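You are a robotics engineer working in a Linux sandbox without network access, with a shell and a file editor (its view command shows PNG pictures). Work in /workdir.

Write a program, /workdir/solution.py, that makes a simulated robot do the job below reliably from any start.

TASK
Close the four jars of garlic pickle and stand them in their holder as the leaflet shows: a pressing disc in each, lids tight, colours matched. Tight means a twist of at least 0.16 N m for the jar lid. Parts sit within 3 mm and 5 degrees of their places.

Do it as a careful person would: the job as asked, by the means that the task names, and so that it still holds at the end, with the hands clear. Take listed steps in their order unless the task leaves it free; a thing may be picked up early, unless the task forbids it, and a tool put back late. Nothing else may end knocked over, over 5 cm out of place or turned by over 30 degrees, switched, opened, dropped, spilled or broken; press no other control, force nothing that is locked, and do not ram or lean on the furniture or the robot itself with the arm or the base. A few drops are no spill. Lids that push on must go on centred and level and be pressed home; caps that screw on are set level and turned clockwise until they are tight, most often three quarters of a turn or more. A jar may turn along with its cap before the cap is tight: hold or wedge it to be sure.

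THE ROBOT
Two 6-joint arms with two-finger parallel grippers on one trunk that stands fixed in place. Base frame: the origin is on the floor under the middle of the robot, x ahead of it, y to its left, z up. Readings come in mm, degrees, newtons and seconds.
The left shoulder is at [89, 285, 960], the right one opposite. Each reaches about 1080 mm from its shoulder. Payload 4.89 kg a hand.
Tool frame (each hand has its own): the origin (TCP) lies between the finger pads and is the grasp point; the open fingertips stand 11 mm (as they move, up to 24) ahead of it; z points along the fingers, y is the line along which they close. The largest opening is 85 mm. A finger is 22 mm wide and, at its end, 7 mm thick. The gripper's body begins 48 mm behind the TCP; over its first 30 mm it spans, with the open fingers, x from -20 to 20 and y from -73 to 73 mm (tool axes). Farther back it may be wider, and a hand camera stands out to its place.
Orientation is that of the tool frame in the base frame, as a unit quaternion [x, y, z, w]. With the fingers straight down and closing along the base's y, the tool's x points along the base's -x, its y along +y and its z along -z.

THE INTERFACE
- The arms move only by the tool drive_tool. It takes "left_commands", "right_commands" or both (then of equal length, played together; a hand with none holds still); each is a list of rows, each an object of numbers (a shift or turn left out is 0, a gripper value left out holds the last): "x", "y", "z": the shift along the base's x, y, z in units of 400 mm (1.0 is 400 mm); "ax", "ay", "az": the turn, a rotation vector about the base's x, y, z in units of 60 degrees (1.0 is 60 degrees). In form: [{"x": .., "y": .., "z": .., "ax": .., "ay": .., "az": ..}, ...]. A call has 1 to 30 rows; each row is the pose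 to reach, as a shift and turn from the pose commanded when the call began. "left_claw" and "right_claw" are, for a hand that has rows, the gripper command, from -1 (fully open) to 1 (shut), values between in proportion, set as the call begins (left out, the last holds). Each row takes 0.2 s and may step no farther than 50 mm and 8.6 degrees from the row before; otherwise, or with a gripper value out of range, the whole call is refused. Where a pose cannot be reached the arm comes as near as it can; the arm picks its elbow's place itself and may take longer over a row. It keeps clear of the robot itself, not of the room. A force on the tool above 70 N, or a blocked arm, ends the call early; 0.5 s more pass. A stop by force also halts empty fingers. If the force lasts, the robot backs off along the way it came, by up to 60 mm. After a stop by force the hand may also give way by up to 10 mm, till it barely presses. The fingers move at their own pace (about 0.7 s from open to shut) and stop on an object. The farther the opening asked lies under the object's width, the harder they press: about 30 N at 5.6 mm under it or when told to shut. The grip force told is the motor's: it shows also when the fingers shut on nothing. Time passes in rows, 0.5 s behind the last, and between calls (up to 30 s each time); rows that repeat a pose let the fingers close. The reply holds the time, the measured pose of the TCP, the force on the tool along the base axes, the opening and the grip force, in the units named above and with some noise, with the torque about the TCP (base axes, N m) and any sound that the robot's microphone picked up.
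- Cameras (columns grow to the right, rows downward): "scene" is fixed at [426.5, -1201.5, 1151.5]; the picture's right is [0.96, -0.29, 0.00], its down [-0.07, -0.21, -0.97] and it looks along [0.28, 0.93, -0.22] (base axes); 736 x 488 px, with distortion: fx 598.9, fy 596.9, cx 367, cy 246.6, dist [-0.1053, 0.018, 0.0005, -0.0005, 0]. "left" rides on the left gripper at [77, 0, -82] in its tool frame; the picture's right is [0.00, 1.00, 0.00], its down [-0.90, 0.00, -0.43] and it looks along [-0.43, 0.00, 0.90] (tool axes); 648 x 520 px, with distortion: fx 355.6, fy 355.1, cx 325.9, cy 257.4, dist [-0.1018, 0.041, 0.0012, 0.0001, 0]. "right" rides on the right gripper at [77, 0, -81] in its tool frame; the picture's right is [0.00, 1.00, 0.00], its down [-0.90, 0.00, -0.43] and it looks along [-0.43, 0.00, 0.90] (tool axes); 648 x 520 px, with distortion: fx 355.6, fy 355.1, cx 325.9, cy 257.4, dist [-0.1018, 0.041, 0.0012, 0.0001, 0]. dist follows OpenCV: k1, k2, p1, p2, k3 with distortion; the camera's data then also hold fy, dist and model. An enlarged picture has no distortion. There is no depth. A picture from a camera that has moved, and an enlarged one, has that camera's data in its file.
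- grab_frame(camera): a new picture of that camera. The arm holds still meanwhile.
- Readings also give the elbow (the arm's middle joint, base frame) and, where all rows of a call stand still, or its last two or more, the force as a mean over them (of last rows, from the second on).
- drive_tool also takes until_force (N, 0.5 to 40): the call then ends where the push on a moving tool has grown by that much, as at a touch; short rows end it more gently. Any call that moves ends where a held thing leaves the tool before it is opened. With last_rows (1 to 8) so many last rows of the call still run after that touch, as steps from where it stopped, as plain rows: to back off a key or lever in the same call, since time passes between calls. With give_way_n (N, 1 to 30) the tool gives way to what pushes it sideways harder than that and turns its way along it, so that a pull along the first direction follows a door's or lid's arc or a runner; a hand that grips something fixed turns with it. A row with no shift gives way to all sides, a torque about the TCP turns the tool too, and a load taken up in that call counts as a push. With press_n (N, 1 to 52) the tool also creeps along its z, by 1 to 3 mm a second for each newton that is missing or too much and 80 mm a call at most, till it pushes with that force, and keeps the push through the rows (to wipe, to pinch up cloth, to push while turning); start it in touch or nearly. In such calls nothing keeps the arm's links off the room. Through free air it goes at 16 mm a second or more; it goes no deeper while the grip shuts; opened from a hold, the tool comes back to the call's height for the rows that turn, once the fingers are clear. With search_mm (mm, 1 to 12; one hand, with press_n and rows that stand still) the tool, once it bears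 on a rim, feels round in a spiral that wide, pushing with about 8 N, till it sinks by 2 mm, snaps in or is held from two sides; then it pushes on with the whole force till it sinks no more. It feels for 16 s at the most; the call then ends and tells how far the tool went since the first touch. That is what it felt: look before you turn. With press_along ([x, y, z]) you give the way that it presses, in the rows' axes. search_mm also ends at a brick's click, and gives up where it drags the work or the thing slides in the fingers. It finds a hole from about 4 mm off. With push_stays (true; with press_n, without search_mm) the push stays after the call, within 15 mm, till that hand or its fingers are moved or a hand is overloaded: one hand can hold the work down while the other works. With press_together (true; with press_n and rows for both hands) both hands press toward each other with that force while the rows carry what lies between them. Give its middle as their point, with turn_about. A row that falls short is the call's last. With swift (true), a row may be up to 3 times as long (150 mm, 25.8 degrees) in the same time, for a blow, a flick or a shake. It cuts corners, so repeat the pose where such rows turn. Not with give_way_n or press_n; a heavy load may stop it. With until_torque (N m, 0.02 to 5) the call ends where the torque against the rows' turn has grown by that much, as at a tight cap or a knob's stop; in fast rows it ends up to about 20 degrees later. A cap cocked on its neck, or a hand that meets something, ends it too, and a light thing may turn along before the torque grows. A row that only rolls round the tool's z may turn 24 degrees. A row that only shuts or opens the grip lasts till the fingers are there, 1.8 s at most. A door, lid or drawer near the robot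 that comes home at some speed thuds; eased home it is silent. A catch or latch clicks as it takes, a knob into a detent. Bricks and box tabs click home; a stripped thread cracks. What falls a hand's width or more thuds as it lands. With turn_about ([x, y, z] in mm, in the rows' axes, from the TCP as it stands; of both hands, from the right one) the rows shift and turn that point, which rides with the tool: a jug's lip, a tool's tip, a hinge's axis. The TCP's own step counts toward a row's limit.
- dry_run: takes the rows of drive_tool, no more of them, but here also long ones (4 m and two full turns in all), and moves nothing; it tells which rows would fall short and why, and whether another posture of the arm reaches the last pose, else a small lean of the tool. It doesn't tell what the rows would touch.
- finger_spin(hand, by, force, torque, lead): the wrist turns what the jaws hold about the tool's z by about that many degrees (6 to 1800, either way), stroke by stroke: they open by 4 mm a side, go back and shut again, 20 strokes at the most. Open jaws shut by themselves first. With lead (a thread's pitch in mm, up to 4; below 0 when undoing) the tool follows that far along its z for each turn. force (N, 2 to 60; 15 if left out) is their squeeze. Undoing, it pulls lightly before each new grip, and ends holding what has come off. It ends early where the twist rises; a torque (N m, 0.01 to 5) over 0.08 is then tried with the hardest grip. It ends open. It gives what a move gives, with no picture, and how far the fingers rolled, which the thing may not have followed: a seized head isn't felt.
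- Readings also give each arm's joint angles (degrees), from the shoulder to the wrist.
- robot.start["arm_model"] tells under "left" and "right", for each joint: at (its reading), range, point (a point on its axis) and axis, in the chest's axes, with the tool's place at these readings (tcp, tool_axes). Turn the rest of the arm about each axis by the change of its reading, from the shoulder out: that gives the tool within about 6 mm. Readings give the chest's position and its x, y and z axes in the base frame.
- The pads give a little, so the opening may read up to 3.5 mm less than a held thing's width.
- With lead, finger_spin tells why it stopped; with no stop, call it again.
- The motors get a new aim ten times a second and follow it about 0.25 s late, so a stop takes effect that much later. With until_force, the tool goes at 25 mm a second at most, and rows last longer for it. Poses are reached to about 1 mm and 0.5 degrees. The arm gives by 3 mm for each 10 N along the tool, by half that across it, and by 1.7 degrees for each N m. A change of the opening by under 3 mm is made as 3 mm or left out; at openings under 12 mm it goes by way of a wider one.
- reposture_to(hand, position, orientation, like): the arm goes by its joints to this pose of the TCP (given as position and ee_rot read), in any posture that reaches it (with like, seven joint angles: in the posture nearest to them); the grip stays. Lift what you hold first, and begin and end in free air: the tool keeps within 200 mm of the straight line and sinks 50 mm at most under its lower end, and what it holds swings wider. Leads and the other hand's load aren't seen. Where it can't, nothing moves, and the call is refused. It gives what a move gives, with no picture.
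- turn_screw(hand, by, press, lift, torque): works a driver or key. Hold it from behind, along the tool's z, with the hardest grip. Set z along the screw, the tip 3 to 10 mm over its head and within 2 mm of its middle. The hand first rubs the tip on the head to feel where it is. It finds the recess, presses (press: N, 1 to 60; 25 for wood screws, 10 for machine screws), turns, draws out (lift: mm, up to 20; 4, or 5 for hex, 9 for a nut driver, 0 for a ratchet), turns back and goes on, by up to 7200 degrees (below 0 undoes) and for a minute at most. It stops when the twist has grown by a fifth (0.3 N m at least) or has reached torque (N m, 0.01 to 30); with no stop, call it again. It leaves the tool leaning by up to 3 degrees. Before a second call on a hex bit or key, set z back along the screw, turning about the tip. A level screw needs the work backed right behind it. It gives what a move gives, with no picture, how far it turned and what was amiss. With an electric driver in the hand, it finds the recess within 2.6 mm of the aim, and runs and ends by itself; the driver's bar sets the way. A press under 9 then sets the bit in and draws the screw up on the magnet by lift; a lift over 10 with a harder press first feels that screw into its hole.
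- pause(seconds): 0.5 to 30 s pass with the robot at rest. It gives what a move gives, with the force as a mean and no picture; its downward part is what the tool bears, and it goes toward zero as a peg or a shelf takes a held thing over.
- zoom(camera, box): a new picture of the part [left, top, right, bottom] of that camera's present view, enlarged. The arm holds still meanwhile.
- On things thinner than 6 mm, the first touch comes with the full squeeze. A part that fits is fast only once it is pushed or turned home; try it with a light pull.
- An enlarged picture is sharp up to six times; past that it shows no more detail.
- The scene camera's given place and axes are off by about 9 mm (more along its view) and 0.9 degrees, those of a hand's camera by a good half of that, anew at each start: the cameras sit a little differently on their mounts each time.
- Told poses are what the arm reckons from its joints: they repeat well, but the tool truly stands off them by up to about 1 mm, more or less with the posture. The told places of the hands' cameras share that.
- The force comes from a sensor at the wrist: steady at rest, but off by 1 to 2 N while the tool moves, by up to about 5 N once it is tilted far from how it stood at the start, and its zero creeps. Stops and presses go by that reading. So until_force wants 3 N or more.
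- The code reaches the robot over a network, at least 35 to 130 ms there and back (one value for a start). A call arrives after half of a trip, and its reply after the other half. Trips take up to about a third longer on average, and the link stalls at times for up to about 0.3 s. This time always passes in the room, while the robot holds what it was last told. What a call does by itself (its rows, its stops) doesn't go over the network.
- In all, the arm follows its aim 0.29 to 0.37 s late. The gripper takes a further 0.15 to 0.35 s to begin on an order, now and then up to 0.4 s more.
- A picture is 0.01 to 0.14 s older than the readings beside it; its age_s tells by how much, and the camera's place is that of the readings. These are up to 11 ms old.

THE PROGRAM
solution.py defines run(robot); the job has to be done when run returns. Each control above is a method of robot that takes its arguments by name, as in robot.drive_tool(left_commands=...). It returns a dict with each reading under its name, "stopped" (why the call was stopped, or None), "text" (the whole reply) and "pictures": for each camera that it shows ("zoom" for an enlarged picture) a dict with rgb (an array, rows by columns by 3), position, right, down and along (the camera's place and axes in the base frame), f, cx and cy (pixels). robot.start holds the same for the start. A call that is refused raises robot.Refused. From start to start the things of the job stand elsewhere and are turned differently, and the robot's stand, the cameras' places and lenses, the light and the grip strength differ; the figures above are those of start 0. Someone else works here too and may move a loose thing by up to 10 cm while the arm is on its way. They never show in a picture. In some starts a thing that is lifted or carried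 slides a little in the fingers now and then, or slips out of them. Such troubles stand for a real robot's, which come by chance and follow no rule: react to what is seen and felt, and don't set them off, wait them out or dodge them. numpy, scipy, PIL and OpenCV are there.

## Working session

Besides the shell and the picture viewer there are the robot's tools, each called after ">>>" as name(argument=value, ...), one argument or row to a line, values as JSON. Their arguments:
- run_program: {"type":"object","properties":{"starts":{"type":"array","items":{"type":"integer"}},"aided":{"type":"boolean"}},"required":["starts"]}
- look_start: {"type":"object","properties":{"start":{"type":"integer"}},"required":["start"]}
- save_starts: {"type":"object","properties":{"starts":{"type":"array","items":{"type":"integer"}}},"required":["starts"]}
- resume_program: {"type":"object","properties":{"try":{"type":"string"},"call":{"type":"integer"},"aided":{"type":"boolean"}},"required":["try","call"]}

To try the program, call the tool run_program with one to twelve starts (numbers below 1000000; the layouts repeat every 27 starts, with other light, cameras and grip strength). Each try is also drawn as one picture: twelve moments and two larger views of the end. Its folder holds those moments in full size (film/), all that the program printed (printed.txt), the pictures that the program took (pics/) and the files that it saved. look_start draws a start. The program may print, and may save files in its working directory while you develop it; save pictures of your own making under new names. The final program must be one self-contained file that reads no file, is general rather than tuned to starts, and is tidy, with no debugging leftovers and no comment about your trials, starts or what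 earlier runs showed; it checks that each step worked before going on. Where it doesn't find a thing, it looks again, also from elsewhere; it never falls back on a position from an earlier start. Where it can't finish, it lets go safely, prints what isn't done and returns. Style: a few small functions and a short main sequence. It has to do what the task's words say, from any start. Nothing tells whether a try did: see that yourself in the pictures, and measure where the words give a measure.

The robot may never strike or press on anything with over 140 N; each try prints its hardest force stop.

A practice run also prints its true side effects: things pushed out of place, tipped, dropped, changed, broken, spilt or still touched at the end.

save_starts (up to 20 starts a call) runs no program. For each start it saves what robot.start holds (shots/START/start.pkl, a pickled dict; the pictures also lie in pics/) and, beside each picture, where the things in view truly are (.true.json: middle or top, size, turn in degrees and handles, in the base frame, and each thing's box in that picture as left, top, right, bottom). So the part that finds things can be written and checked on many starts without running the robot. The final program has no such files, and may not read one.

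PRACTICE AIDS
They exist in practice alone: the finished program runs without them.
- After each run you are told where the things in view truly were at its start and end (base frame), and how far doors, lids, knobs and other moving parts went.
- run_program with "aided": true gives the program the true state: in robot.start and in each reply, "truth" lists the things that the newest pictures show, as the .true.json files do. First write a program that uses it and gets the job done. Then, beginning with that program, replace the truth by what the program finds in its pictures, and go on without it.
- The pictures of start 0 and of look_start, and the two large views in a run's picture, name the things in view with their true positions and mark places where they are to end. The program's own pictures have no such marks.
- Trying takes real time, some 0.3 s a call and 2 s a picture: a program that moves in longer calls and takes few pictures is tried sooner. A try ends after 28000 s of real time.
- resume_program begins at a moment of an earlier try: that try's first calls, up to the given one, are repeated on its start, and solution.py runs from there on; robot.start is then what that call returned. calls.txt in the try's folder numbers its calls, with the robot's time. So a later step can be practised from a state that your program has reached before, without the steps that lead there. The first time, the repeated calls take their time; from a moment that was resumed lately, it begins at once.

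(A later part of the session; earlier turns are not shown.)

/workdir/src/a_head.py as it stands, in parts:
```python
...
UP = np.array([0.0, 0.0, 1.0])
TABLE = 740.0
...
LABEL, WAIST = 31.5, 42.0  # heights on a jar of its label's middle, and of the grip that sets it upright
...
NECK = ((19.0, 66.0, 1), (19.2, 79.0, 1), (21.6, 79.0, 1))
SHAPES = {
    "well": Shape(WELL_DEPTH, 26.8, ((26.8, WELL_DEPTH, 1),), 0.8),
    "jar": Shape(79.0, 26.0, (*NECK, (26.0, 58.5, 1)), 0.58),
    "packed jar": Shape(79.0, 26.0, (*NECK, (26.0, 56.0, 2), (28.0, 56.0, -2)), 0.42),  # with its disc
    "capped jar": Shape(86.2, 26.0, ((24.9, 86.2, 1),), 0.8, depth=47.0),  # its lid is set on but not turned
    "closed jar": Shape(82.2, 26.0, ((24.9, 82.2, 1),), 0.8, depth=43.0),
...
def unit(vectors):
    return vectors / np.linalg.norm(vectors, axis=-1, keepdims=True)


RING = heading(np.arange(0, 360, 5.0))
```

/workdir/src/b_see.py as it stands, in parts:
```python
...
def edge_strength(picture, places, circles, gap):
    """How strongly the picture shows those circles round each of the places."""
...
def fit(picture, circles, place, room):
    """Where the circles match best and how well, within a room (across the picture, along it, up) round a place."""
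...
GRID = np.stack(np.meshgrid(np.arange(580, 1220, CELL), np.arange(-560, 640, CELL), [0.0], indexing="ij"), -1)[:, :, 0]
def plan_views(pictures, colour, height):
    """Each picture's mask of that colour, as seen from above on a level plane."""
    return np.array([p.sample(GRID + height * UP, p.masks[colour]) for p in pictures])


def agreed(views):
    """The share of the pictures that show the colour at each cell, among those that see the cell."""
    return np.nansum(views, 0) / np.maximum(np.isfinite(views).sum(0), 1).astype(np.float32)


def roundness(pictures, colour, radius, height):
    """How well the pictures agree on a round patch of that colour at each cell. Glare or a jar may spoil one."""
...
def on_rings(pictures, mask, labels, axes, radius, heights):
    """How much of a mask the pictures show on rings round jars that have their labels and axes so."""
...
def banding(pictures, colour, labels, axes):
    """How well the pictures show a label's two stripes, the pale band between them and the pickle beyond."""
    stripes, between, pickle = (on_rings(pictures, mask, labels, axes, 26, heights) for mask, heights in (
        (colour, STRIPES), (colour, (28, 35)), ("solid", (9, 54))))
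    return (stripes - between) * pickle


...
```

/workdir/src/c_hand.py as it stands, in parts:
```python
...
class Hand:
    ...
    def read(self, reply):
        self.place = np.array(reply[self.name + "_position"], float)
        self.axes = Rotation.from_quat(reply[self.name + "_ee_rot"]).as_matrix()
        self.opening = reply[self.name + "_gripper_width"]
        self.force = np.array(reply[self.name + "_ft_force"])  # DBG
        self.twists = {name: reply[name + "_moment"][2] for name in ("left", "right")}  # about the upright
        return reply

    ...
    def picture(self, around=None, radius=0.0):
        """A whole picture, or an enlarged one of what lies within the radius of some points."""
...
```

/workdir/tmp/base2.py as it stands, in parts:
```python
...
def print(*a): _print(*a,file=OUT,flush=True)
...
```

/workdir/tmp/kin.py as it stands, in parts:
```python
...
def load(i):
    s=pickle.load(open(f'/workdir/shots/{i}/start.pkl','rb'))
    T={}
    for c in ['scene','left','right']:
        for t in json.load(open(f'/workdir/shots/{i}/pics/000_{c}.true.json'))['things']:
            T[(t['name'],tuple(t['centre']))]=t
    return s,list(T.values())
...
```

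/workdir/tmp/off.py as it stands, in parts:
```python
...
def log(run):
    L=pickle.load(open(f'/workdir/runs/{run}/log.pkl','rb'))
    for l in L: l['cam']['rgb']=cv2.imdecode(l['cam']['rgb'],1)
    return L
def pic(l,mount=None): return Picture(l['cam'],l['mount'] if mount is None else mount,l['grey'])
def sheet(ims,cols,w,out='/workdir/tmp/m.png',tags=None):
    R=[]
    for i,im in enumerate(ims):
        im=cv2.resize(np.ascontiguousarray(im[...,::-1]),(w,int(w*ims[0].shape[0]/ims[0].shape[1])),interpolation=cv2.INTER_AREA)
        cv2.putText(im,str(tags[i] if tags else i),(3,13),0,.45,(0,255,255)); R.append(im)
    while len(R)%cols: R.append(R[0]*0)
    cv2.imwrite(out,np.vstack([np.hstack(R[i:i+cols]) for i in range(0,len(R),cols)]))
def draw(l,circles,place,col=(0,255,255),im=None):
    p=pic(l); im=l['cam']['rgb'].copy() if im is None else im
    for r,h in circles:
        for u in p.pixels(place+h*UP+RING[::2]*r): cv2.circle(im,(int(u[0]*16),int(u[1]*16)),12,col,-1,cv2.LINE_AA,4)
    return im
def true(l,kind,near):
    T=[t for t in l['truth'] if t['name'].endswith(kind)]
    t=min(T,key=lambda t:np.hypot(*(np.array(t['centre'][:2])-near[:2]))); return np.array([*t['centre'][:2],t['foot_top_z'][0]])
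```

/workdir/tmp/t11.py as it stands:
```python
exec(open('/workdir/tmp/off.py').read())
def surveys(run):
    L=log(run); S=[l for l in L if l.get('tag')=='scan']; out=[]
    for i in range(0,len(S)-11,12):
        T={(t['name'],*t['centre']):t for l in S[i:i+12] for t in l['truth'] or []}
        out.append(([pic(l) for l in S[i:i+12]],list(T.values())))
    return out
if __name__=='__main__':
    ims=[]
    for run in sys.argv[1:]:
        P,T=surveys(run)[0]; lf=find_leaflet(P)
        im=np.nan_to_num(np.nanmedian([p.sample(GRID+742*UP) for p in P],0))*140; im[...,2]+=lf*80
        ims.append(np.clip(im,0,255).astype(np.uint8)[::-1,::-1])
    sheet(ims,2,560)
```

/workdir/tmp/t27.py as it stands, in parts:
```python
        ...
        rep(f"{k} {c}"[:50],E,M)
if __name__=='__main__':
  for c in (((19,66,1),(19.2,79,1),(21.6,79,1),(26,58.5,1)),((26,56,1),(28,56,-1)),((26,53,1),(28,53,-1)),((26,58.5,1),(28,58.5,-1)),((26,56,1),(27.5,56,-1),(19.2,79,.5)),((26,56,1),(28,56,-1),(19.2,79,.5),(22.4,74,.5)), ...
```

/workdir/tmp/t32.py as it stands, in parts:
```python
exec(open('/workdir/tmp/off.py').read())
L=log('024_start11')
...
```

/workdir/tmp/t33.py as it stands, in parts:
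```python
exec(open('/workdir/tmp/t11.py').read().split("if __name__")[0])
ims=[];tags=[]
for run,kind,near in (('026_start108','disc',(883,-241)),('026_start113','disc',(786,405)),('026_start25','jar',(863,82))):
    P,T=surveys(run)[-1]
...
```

View /workdir/tmp/m.png

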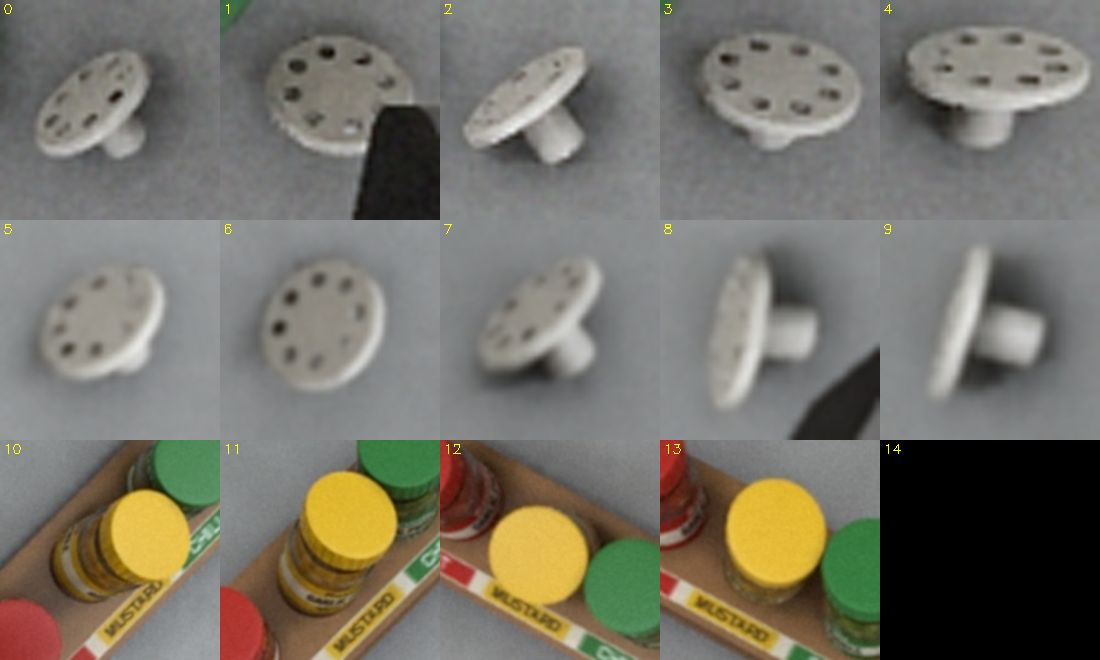

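```bash
cd /workdir; rm -rf tmp/src_026; cp -r src tmp/src_026; grep -n "fallen" runs/026_start25/out.txt | tail -6; grep "truth" runs/026_start25/out.txt | head -1 | cut -c1-600; cat > tmp/t34.py <<'E'
exec(open('/workdir/tmp/t11.py').read().split("if __name__")[0])
def search(pictures, colour, top, lidw):
    chance=np.random.default_rng(0)
    cells = GRID[(agreed(plan_views(pictures, colour, TABLE + 45)) > 0.4)&(GRID[...,0]<1050)]
    labels = chance.choice(cells, 12000) + np.outer(TABLE + 26 + abs(chance.normal(0, 15, 12000)), UP)
    axes = unit(chance.normal(0, 1, labels.shape)); axes[:,2]=abs(axes[:,2])
    for spread in np.geomspace(5, 0.3, 13):
        lowest = labels[:, 2] - LABEL * abs(axes[:, 2]) - 26 * np.hypot(axes[:, 0], axes[:, 1])
        b = banding(pictures, colour, labels, axes)
        lid = on_rings(pictures, colour, labels, axes, 23, (top-2,))*on_rings(pictures, colour, labels, axes, -23, (top-2,))
        scores = (b+lidw*lid) * (lowest > TABLE - 4)
        best = np.argsort(-scores)[:40].repeat(25)
        r=labels[best[0]], axes[best[0]], b[best[0]], lid[best[0]]
        labels = labels[best] + chance.normal(0, spread, (len(best), 3))
        axes = unit(axes[best] + chance.normal(0, spread / 30, labels.shape))
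    return r
S=surveys('026_start25')
for P,T in S[1:4]:
  for c in ('yellow','green'):
    for w in (0,0.5):
        l,a,b,lid=search(P,c,86.2,w); print(c,w,l+8*a,a,np.degrees(np.arccos(a[2])).round(),round(b,2),round(lid,2))
E
python3 tmp/t34.py
```

```text
175:658   fallen? yellow capped jar 0.36 [865.   44.4 805.8] [10. 94. 32.] [88. 17.]
183:694   fallen? yellow capped jar 0.37 [864.4  44.5 807.3] [ 9. 93. 34.] [90. 18.]
191:730   fallen? yellow capped jar 0.47 [867.5  52.1 806.2] [-34.  83.  44.] [99.  1.]
199:765   fallen? yellow capped jar 0.30 [855.3 108.5 771.5] [ 39. -88.  28.] [87.  1.]
207:800   fallen? yellow capped jar 0.37 [865.   45.2 807.7] [10. 93. 35.] [87. 15.]
215:835   fallen? yellow capped jar 0.42 [868.1  45.2 805.3] [-18.  96.  23.] [100.   8.]
631 truth [('holder', 862, 54, 752, -82, 0), ('jar', 855, 162, 785, -144, 0), ('disc', 884, -53, 815, -78, 0), ('jar', 863, 82, 792, -95, 19), ('disc', 855, 162, 815, -122, 0), ('jar', 875, 20, 785, -117, 0), ('disc', 874, 21, 815, -55, 0), ('jar', 885, -53, 785, -55, 0), ('disc', 859, 72, 819, -91, 19), ('lid', 855, 162, 822, -93, 0), ('lid', 859, 70, 830, -78, 19), ('lid', 875, 20, 826, -82, 0), ('lid', 885, -53, 826, -98, 0), ('leaflet', 1153, 20, 873, -74, 0)]
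yellow 0 [865.75  51.85 808.1 ] [0.1  0.94 0.31] 72.0 0.36 0.51
yellow 0.5 [847.24  98.03 796.51] [ 0.19 -0.68  0.71] 45.0 0.18 1.0
green 0 [877.81  30.15 810.16] [ 0.16 -0.85  0.51] 60.0 0.32 0.0
green 0.5 [864.7   11.4  781.64] [0.24 0.19 0.95] 18.0 0.13 1.0
yellow 0 [865.82  52.19 809.05] [0.1  0.94 0.32] 71.0 0.37 0.49
yellow 0.5 [865.14  43.78 803.22] [-0.04  0.99 -0.16] 99.0 0.34 1.0
green 0 [877.81  29.18 809.83] [ 0.06 -0.84  0.54] 57.0 0.33 0.0
green 0.5 [861.62  25.08 783.97] [ 0.31 -0.08  0.95] 19.0 0.16 1.0
yellow 0 [864.83  58.74 809.96] [-0.34  0.83  0.44] 64.0 0.47 0.4
yellow 0.5 [866.63  48.87 806.29] [-0.22  0.97  0.04] 88.0 0.4 0.99
green 0 [873.1   25.48 808.38] [ 0.56 -0.42  0.72] 44.0 0.38 0.0
green 0.5 [860.54  27.02 784.64] [ 0.35 -0.12  0.93] 22.0 0.21 1.0
```

```bash
cd /workdir; cat > tmp/t35.py <<'E'
exec(open('/workdir/tmp/off.py').read())
ims=[]
for run,i in (('026_start10',112),('026_start25',32),('026_start113',37),('026_start20',83)):
    l=log(run)[i]; C=SHAPES[l['kind']].circles; p=pic(l); t=true(l,'jar',l['found'])
    f,s=fit(p,C,t,(2,2,0)); print(run,l['kind'],l['angles'],'true-near',f-t,round(s,2),edge_strength(p,np.array([f,l['found']]),C,1.0),edge_strength(p,np.array([f,l['found']]),C,.4),'guess',l['guess']-t)
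    ims.append(draw(l,[c[:2] for c in C[:4]],l['found']))
sheet(ims,2,600)
E
python3 tmp/t35.py
```

```text
026_start10 packed jar [  46.   47. -180.] true-near [-1.04 -1.5   0.  ] 0.48 [0.43 0.43] [0.39 0.37] guess [-0.8  -1.39  0.  ]
026_start25 jar [-62.  25. 180.] true-near [-0.64  1.02  0.  ] 0.83 [0.72 0.71] [0.69 0.57] guess [-0.74  1.    0.  ]
026_start113 jar [-70.  25. 180.] true-near [0.5  0.08 0.  ] 0.82 [0.66 0.65] [0.67 0.54] guess [-0.28  0.5   0.  ]
026_start20 packed jar [  46.   54. -180.] true-near [ 0.58 -0.56  0.  ] 0.49 [0.45 0.45] [0.38 0.39] guess [0.66 0.62 0.  ]
```

View /workdir/tmp/m.png

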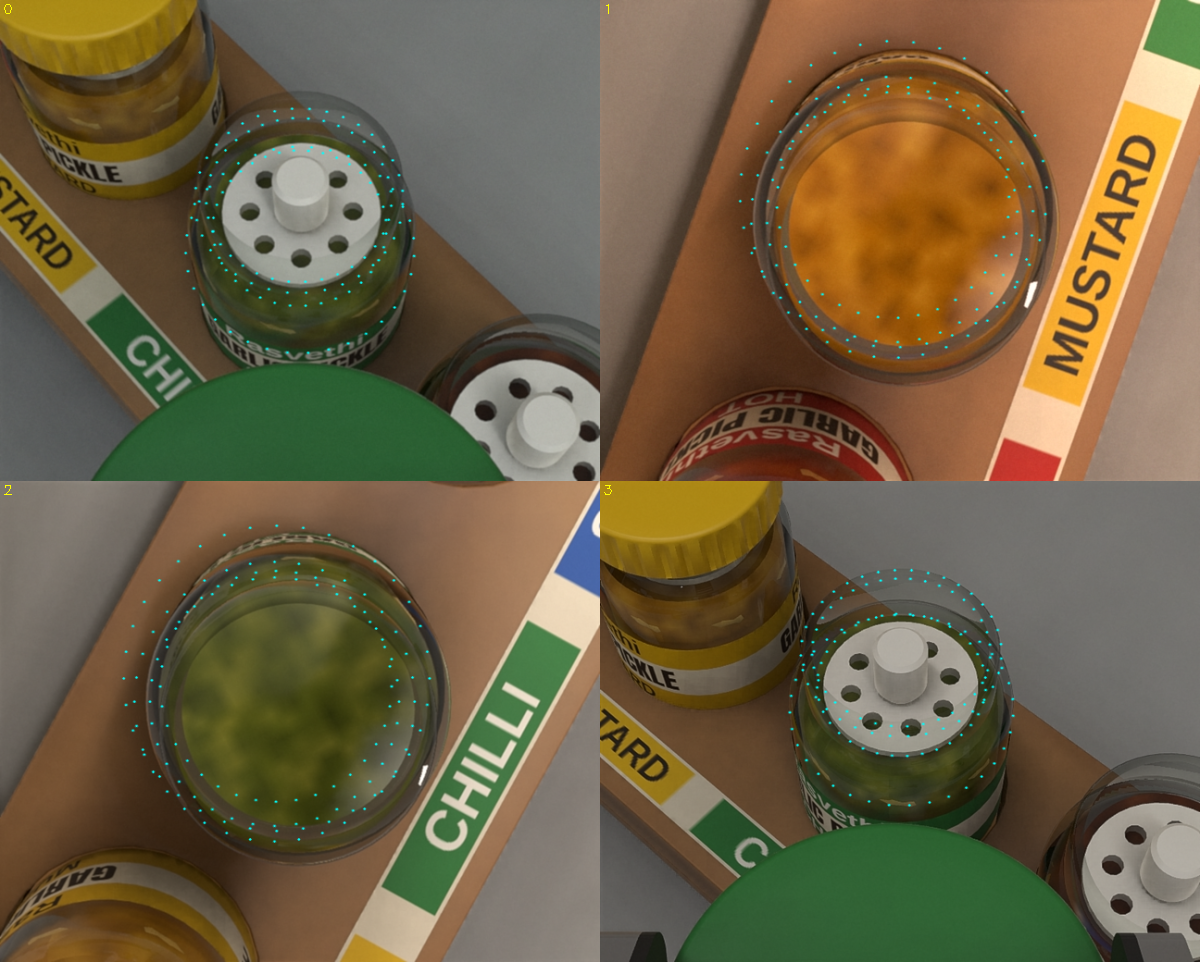

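```bash
cd /workdir; cat > tmp/mkset.py <<'E'
exec(open('/workdir/tmp/off.py').read())
import os
out=[]
for d in sorted(glob.glob('/workdir/runs/02[36]_*')):
    for i,l in enumerate(log(os.path.basename(d))):
        if l.get('tag')=='look' and l['kind'] in('jar','packed jar'):
            T=[t for t in l['truth'] if t['name'].endswith('jar')]
            if not T: continue
            t=min(T,key=lambda t:np.hypot(*(np.array(t['centre'][:2])-l['guess'][:2])))
            if t['tilt']>2 or np.hypot(*(np.array(t['centre'][:2])-l['guess'][:2]))>12: continue
            packed=any(x['name'].endswith('disc') and np.hypot(*(np.array(x['centre'][:2])-t['centre'][:2]))<6 and x['centre'][2]<820 for x in l['truth'])
            if any(x['name'].endswith('lid') and np.hypot(*(np.array(x['centre'][:2])-t['centre'][:2]))<6 and x['centre'][2]<835 for x in l['truth']): continue
            l['kind']='packed jar' if packed else 'jar'; l['true']=np.array([*t['centre'][:2],l['guess'][2]]); l['id']=(os.path.basename(d),i); del l['truth']; out.append(l)
pickle.dump(out,open('/workdir/tmp/set.pkl','wb')); print(len(out),sum(l['kind']!='jar' for l in out))
E
python3 tmp/mkset.py
cat > tmp/t36.py <<'E'
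exec(open('/workdir/tmp/off.py').read())
S=pickle.load(open('/workdir/tmp/set.pkl','rb'))
def fit2(picture, circles, place, room, keep=40):
    along = unit(np.cross(UP, picture.axes[:, 0])); places=place[None]
    for step, gap, k in ((1.0, 1.0, keep), (0.33, 0.5, 1), (0.1, 0.4, 1)):
        shifts = np.stack(np.meshgrid(*(np.arange(-n, n + 1) * step for n in np.round(np.divide(room, step)))), -1)
        places = (places[:,None] + shifts.reshape(-1, 3) @ [np.cross(along, UP), along, UP]).reshape(-1,3)
        strength = edge_strength(picture, places, circles, gap)
        places, room = places[np.argsort(-strength)[:k]], np.minimum(room, 0.7 * step)
    return places[0], 2 * strength.max() - edge_strength(picture, places[0] + 2.5 * RING[::9], circles, gap).mean()
if __name__=='__main__':
  for kind in ('jar','packed jar'):
    for name,f in (('old',fit),('beam',fit2)):
        E=[];M=[];t0=time.time()
        for l in S:
            if l['kind']!=kind: continue
            p,s=f(pic(l),SHAPES[kind].circles,l['guess'],(14,14,0)); E.append(np.linalg.norm(p-l['true'])); M.append(s)
            if E[-1]>3: print('  ',l['id'],l['angles'],p-l['true'],round(s,2))
        print(kind,name,len(E),'rms',np.sqrt(np.mean(np.square(E))).round(2),'scores',np.sort(M)[:6],round(time.time()-t0))
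E
python3 tmp/t36.py
```

```text
364 88
   ('023_start16', 34) [-78.  25. 180.] [ 2.54 -1.66  0.  ] 0.62
   ('023_start21', 33) [-62.  25. 180.] [ 3.01 -1.68  0.  ] 0.67
   ('026_start113', 37) [-70.  25. 180.] [ 5.35 -2.67  0.  ] 0.59
   ('026_start25', 32) [-62.  25. 180.] [ 3.29 -2.2   0.  ] 0.61
jar old 276 rms 1.36 scores [0.59 0.61 0.62 0.62 0.66 0.67] 15
jar beam 276 rms 1.25 scores [0.75 0.77 0.77 0.77 0.78 0.78] 24
   ('023_start16', 62) [-46.  25. 180.] [-1.5   2.68  0.  ] 0.62
   ('023_start20', 74) [  54.   54. -180.] [3.87 7.99 0.  ] 0.33
   ('023_start20', 90) [  46.   54. -180.] [4.84 6.88 0.  ] 0.31
   ('023_start20', 106) [  46.   54. -180.] [5.02 6.41 0.  ] 0.31
   ('023_start20', 122) [  46.   54. -180.] [4.8  6.62 0.  ] 0.31
   ('023_start20', 138) [  46.   54. -180.] [4.9  6.86 0.  ] 0.3
   ('026_start10', 112) [  46.   47. -180.] [-4.43 -4.7   0.  ] 0.44
   ('026_start117', 77) [  46.   25. -180.] [-1.1  -2.83  0.  ] 0.64
packed jar old 88 rms 2.44 scores [0.3  0.31 0.31 0.31 0.33 0.44] 6
   ('023_start20', 74) [  54.   54. -180.] [4.14 7.8  0.  ] 0.33
   ('023_start20', 90) [  46.   54. -180.] [4.82 6.91 0.  ] 0.31
   ('023_start20', 106) [  46.   54. -180.] [5.22 7.55 0.  ] 0.31
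   ('023_start20', 122) [  46.   54. -180.] [4.77 6.59 0.  ] 0.31
   ('023_start20', 138) [  46.   54. -180.] [4.87 6.89 0.  ] 0.31
   ('023_start8', 64) [-54.  25. 180.] [0.01 3.87 0.  ] 0.61
   ('026_start117', 77) [  46.   25. -180.] [-1.29 -2.73  0.  ] 0.64
packed jar beam 88 rms 2.45 scores [0.31 0.31 0.31 0.31 0.33 0.48] 9
```

```bash
cd /workdir; cat > tmp/t37.py <<'E'
exec(open('/workdir/tmp/t36.py').read().split("if __name__")[0])
S=[l for l in S if l['kind']!='jar' and not (l['id'][0]=='023_start20' and l['id'][1]>=74)]
R=[]
for l in S:
    p=pic(l); C=SHAPES['packed jar'].circles
    d,sd=fit2(p,SHAPES['disc'].circles,l['guess']+60*UP,(14,14,0)); d=d-60*UP
    a,sa=fit2(p,C,l['guess'],(14,14,0)); b,sb=fit2(p,C,d,(1,1,0)); c,sc=fit2(p,C,d,(2,2,0))
    e,se=fit2(p,C+((17.6,63,.5),(5.9,78,.5)),l['guess'],(14,14,0))
    R.append([x[:2]-l['true'][:2] for x in (d,a,b,c,e)]+[[sd,sb]])
    if np.linalg.norm(a-b)>.5 or np.linalg.norm(a-d)>1.7: print(l['id'],l['angles'],'disc',R[-1][0],round(sd,2),'free',R[-1][1],round(sa,2),'b',R[-1][2],round(sb,2),'c',R[-1][3],'e',R[-1][4])
R=np.array(R); print(np.sqrt((R[:,:5]**2).sum(-1).mean(0)),np.linalg.norm(R[:,:5],axis=-1).max(0), R[:,5].min(0)); print(np.sort(np.linalg.norm(R[:,0]-R[:,2],axis=-1)).round(1))
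E
python3 tmp/t37.py
```

```text
('023_start14', 66) [-46.  25. 180.] disc [-1.16  0.26] 1.02 free [-0.77 -0.29] 0.7 b [-1.26 -0.45] 0.71 c [-1.26 -0.45] e [-1.13  0.16]
('023_start14', 81) [-46.  25. 180.] disc [-0.45 -1.35] 1.07 free [-2.59 -0.03] 0.59 b [-1.36  0.08] 0.6 c [-2.71 -0.29] e [-0.32 -1.28]
('023_start20', 69) [  46.   25. -180.] disc [ 0.98 -0.18] 0.96 free [ 0.65 -2.11] 0.67 b [ 1.08 -0.27] 0.69 c [ 1.08 -0.27] e [ 1.08 -0.22]
('023_start21', 107) [  46.   25. -180.] disc [2.47 0.04] 1.03 free [ 0.2  -0.81] 0.6 b [1.59 0.28] 0.58 c [ 0.59 -0.78] e [1.76 0.13]
('023_start5', 94) [-46.  25. 180.] disc [0.54 0.08] 1.07 free [ 0.44 -0.79] 0.63 b [-0.11 -0.54] 0.61 c [-0.11 -0.54] e [ 0.59 -0.65]
('023_start8', 64) [-54.  25. 180.] disc [-0.07  0.67] 0.99 free [0.01 3.87] 0.61 b [-0.51  2.4 ] 0.55 c [0.16 3.55] e [0.12 1.05]
('026_start10', 100) [-46.  25. 180.] disc [ 0.25 -1.96] 1.05 free [-1.03 -0.52] 0.63 b [-0.98 -0.56] 0.62 c [-1.01 -0.53] e [ 0.21 -1.63]
('026_start10', 106) [  46.   25. -180.] disc [-0.19 -1.85] 0.98 free [-0.68 -1.33] 0.62 b [-1.08 -1.  ] 0.62 c [-1.08 -1.  ] e [-0.66 -1.66]
('026_start109', 89) [-46.  25. 180.] disc [-0.46  1.6 ] 1.02 free [-0.52  1.36] 0.67 b [-0.16  0.82] 0.65 c [-0.16  0.82] e [-0.52  1.36]
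('026_start111', 71) [-46.  25. 180.] disc [0.07 0.28] 1.07 free [-1.08  1.65] 0.64 b [-0.32  0.96] 0.67 c [-0.78  1.96] e [-0.3   0.84]
('026_start111', 83) [  46.   25. -180.] disc [1.1  0.19] 1.06 free [-0.45 -1.37] 0.63 b [-0.6  -0.48] 0.6 c [-0.6  -0.48] e [0.37 0.27]
('026_start111', 89) [-54.  25. 180.] disc [ 0.18 -0.33] 1.08 free [-0.18  1.88] 0.6 b [ 0.18 -0.09] 0.62 c [-0.2   2.14] e [ 0.16 -0.26]
('026_start117', 77) [  46.   25. -180.] disc [ 0.32 -1.1 ] 1.03 free [-1.29 -2.73] 0.64 b [-0.4  -1.04] 0.62 c [-1.08 -2.85] e [ 0.01 -0.89]
('026_start117', 84) [  46.   25. -180.] disc [-0.19 -0.95] 0.99 free [-1.64 -1.84] 0.6 b [-0.81 -1.93] 0.61 c [-2.3 -1.7] e [-0.07 -1.03]
('026_start26', 78) [  46.   25. -180.] disc [0.37 0.2 ] 1.03 free [-0.18  0.73] 0.67 b [0.3  0.27] 0.72 c [0.3  0.27] e [0.44 0.23]
('026_start26', 84) [  46.   25. -180.] disc [0.19 0.55] 1.05 free [ 0.11 -1.34] 0.64 b [-0.01 -1.4 ] 0.66 c [-0.02 -1.41] e [0.36 0.4 ]
[1.37 1.37 1.23 1.45 1.21] [2.95 3.87 2.46 3.55 2.22] [0.94 0.48]
[0.1 0.1 0.1 0.1 0.1 0.1 0.1 0.1 0.2 0.2 0.2 0.2 0.2 0.2 0.2 0.3 0.3 0.3 0.3 0.3 0.4 0.4 0.4 0.4 0.4 0.5 0.5 0.5 0.5 0.5 0.6 0.6 0.6 0.6 0.7 0.7 0.7 0.7 0.7 0.7 0.7 0.8 0.8 0.8 0.8 0.8 0.8 0.8 0.9
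 0.9 0.9 0.9 0.9 0.9 0.9 0.9 0.9 0.9 0.9 0.9 0.9 0.9 1.  1.  1.  1.1 1.1 1.1 1.1 1.2 1.2 1.2 1.2 1.2 1.3 1.3 1.3 1.4 1.7 1.8 1.8 1.9 2. ]
```

```bash
cd /workdir; cat > tmp/t38.py <<'E'
exec(open('/workdir/tmp/t36.py').read().split("if __name__")[0])
S=[l for l in S if l['kind']!='jar' and not (l['id'][0]=='023_start20' and l['id'][1]>=74)]
P=[pic(l) for l in S]
C=SHAPES['packed jar'].circles
for name,c in (('e',C+((17.6,63,.5),(5.9,78,.5))),('neck+.5',NECK+((17.6,63,.5),(5.9,78,.5))),('neck+1',NECK+((17.6,63,1),(5.9,78,1))),('neck+knob',NECK+((5.9,78,1),)),('neck+26+1',NECK+((26,58.5,1),(17.6,63,1),(5.9,78,1))),('neck+plate',NECK+((17.6,63,1),))):
    R=[fit2(p,c,l['guess'],(14,14,0)) for p,l in zip(P,S)]
    E=np.array([np.linalg.norm(r[0]-l['true']) for r,l in zip(R,S)]); print(name,np.sqrt((E**2).mean()).round(2),np.sort(E)[-5:],np.sort([r[1] for r in R])[:5])
E
python3 tmp/t38.py
```

```text
e 1.21 [1.98 2.   2.   2.06 2.22] [0.55 0.58 0.62 0.63 0.63]
neck+.5 1.2 [1.91 1.95 1.96 2.1  2.2 ] [0.72 0.73 0.74 0.76 0.76]
neck+1 1.25 [1.93 1.95 2.05 2.16 2.6 ] [0.73 0.73 0.73 0.75 0.77]
neck+knob 1.26 [2.11 2.12 2.3  2.39 2.64] [0.64 0.66 0.67 0.68 0.68]
neck+26+1 1.23 [1.93 1.96 2.16 2.22 2.28] [0.72 0.75 0.75 0.76 0.76]
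neck+plate 1.22 [1.91 1.94 1.94 2.09 2.6 ] [0.75 0.75 0.78 0.81 0.81]
```

```bash
cd /workdir; for d in runs/01[6-9]_* runs/02[36]_*; do awk -v d=$d '/ == /{s=$3" "$4} /left the tool/&&/ ! /{match($0,/row [0-9]+/); printf "%s: %s %s | ", substr(d,6), s, substr($0,RSTART,RLENGTH)}' $d/out.txt; done; echo; cat runs/02[36]_*/out.txt | grep "found white" | awk '{print $NF}' | sort | uniq -c | head -12 | tr '\n' ' '; cat > tmp/t39.py <<'E'
exec(open('/workdir/tmp/t11.py').read().split("if __name__")[0])
for run,near in (('026_start108',(883,-241)),('026_start113',(786,405))):
    for P,T in surveys(run)[-3:]:
        r=roundness(P,'white',17.5,3); m=np.linalg.norm(GRID[...,:2]-near,axis=-1)<30; print(run,r[m].max())
E
python3 tmp/t39.py
```

```text
018_start0: stand_jar green row 5 | 018_start3: add_lid yellow row 5 | 019_start0:  row 5 | 023_start10: add_lid blue row 5 | 023_start10: stand_jar yellow row 5 | 023_start11: stand_jar red row 5 | 023_start12: tighten red row 5 | 023_start14: stand_jar red row 7 | 023_start2: add_disc red row 6 | 023_start2: tighten blue row 5 | 023_start21: add_disc green row 6 | 023_start5: add_disc blue row 6 | 026_start10: stand_jar green row 5 | 026_start10: stand_jar blue row 5 | 026_start108: add_disc green row 6 | 026_start113: add_disc yellow row 3 | 026_start113: add_disc yellow row 6 | 026_start25: tighten yellow row 5 | 
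      4 0.97       1 0.98      18 0.99     119 1.0 026_start108 0.23787143230438232
026_start108 0.2556323528289795
026_start108 0.24320945143699646
026_start113 0.2636067271232605
026_start113 0.2964056730270386
026_start113 0.25413405895233154
```

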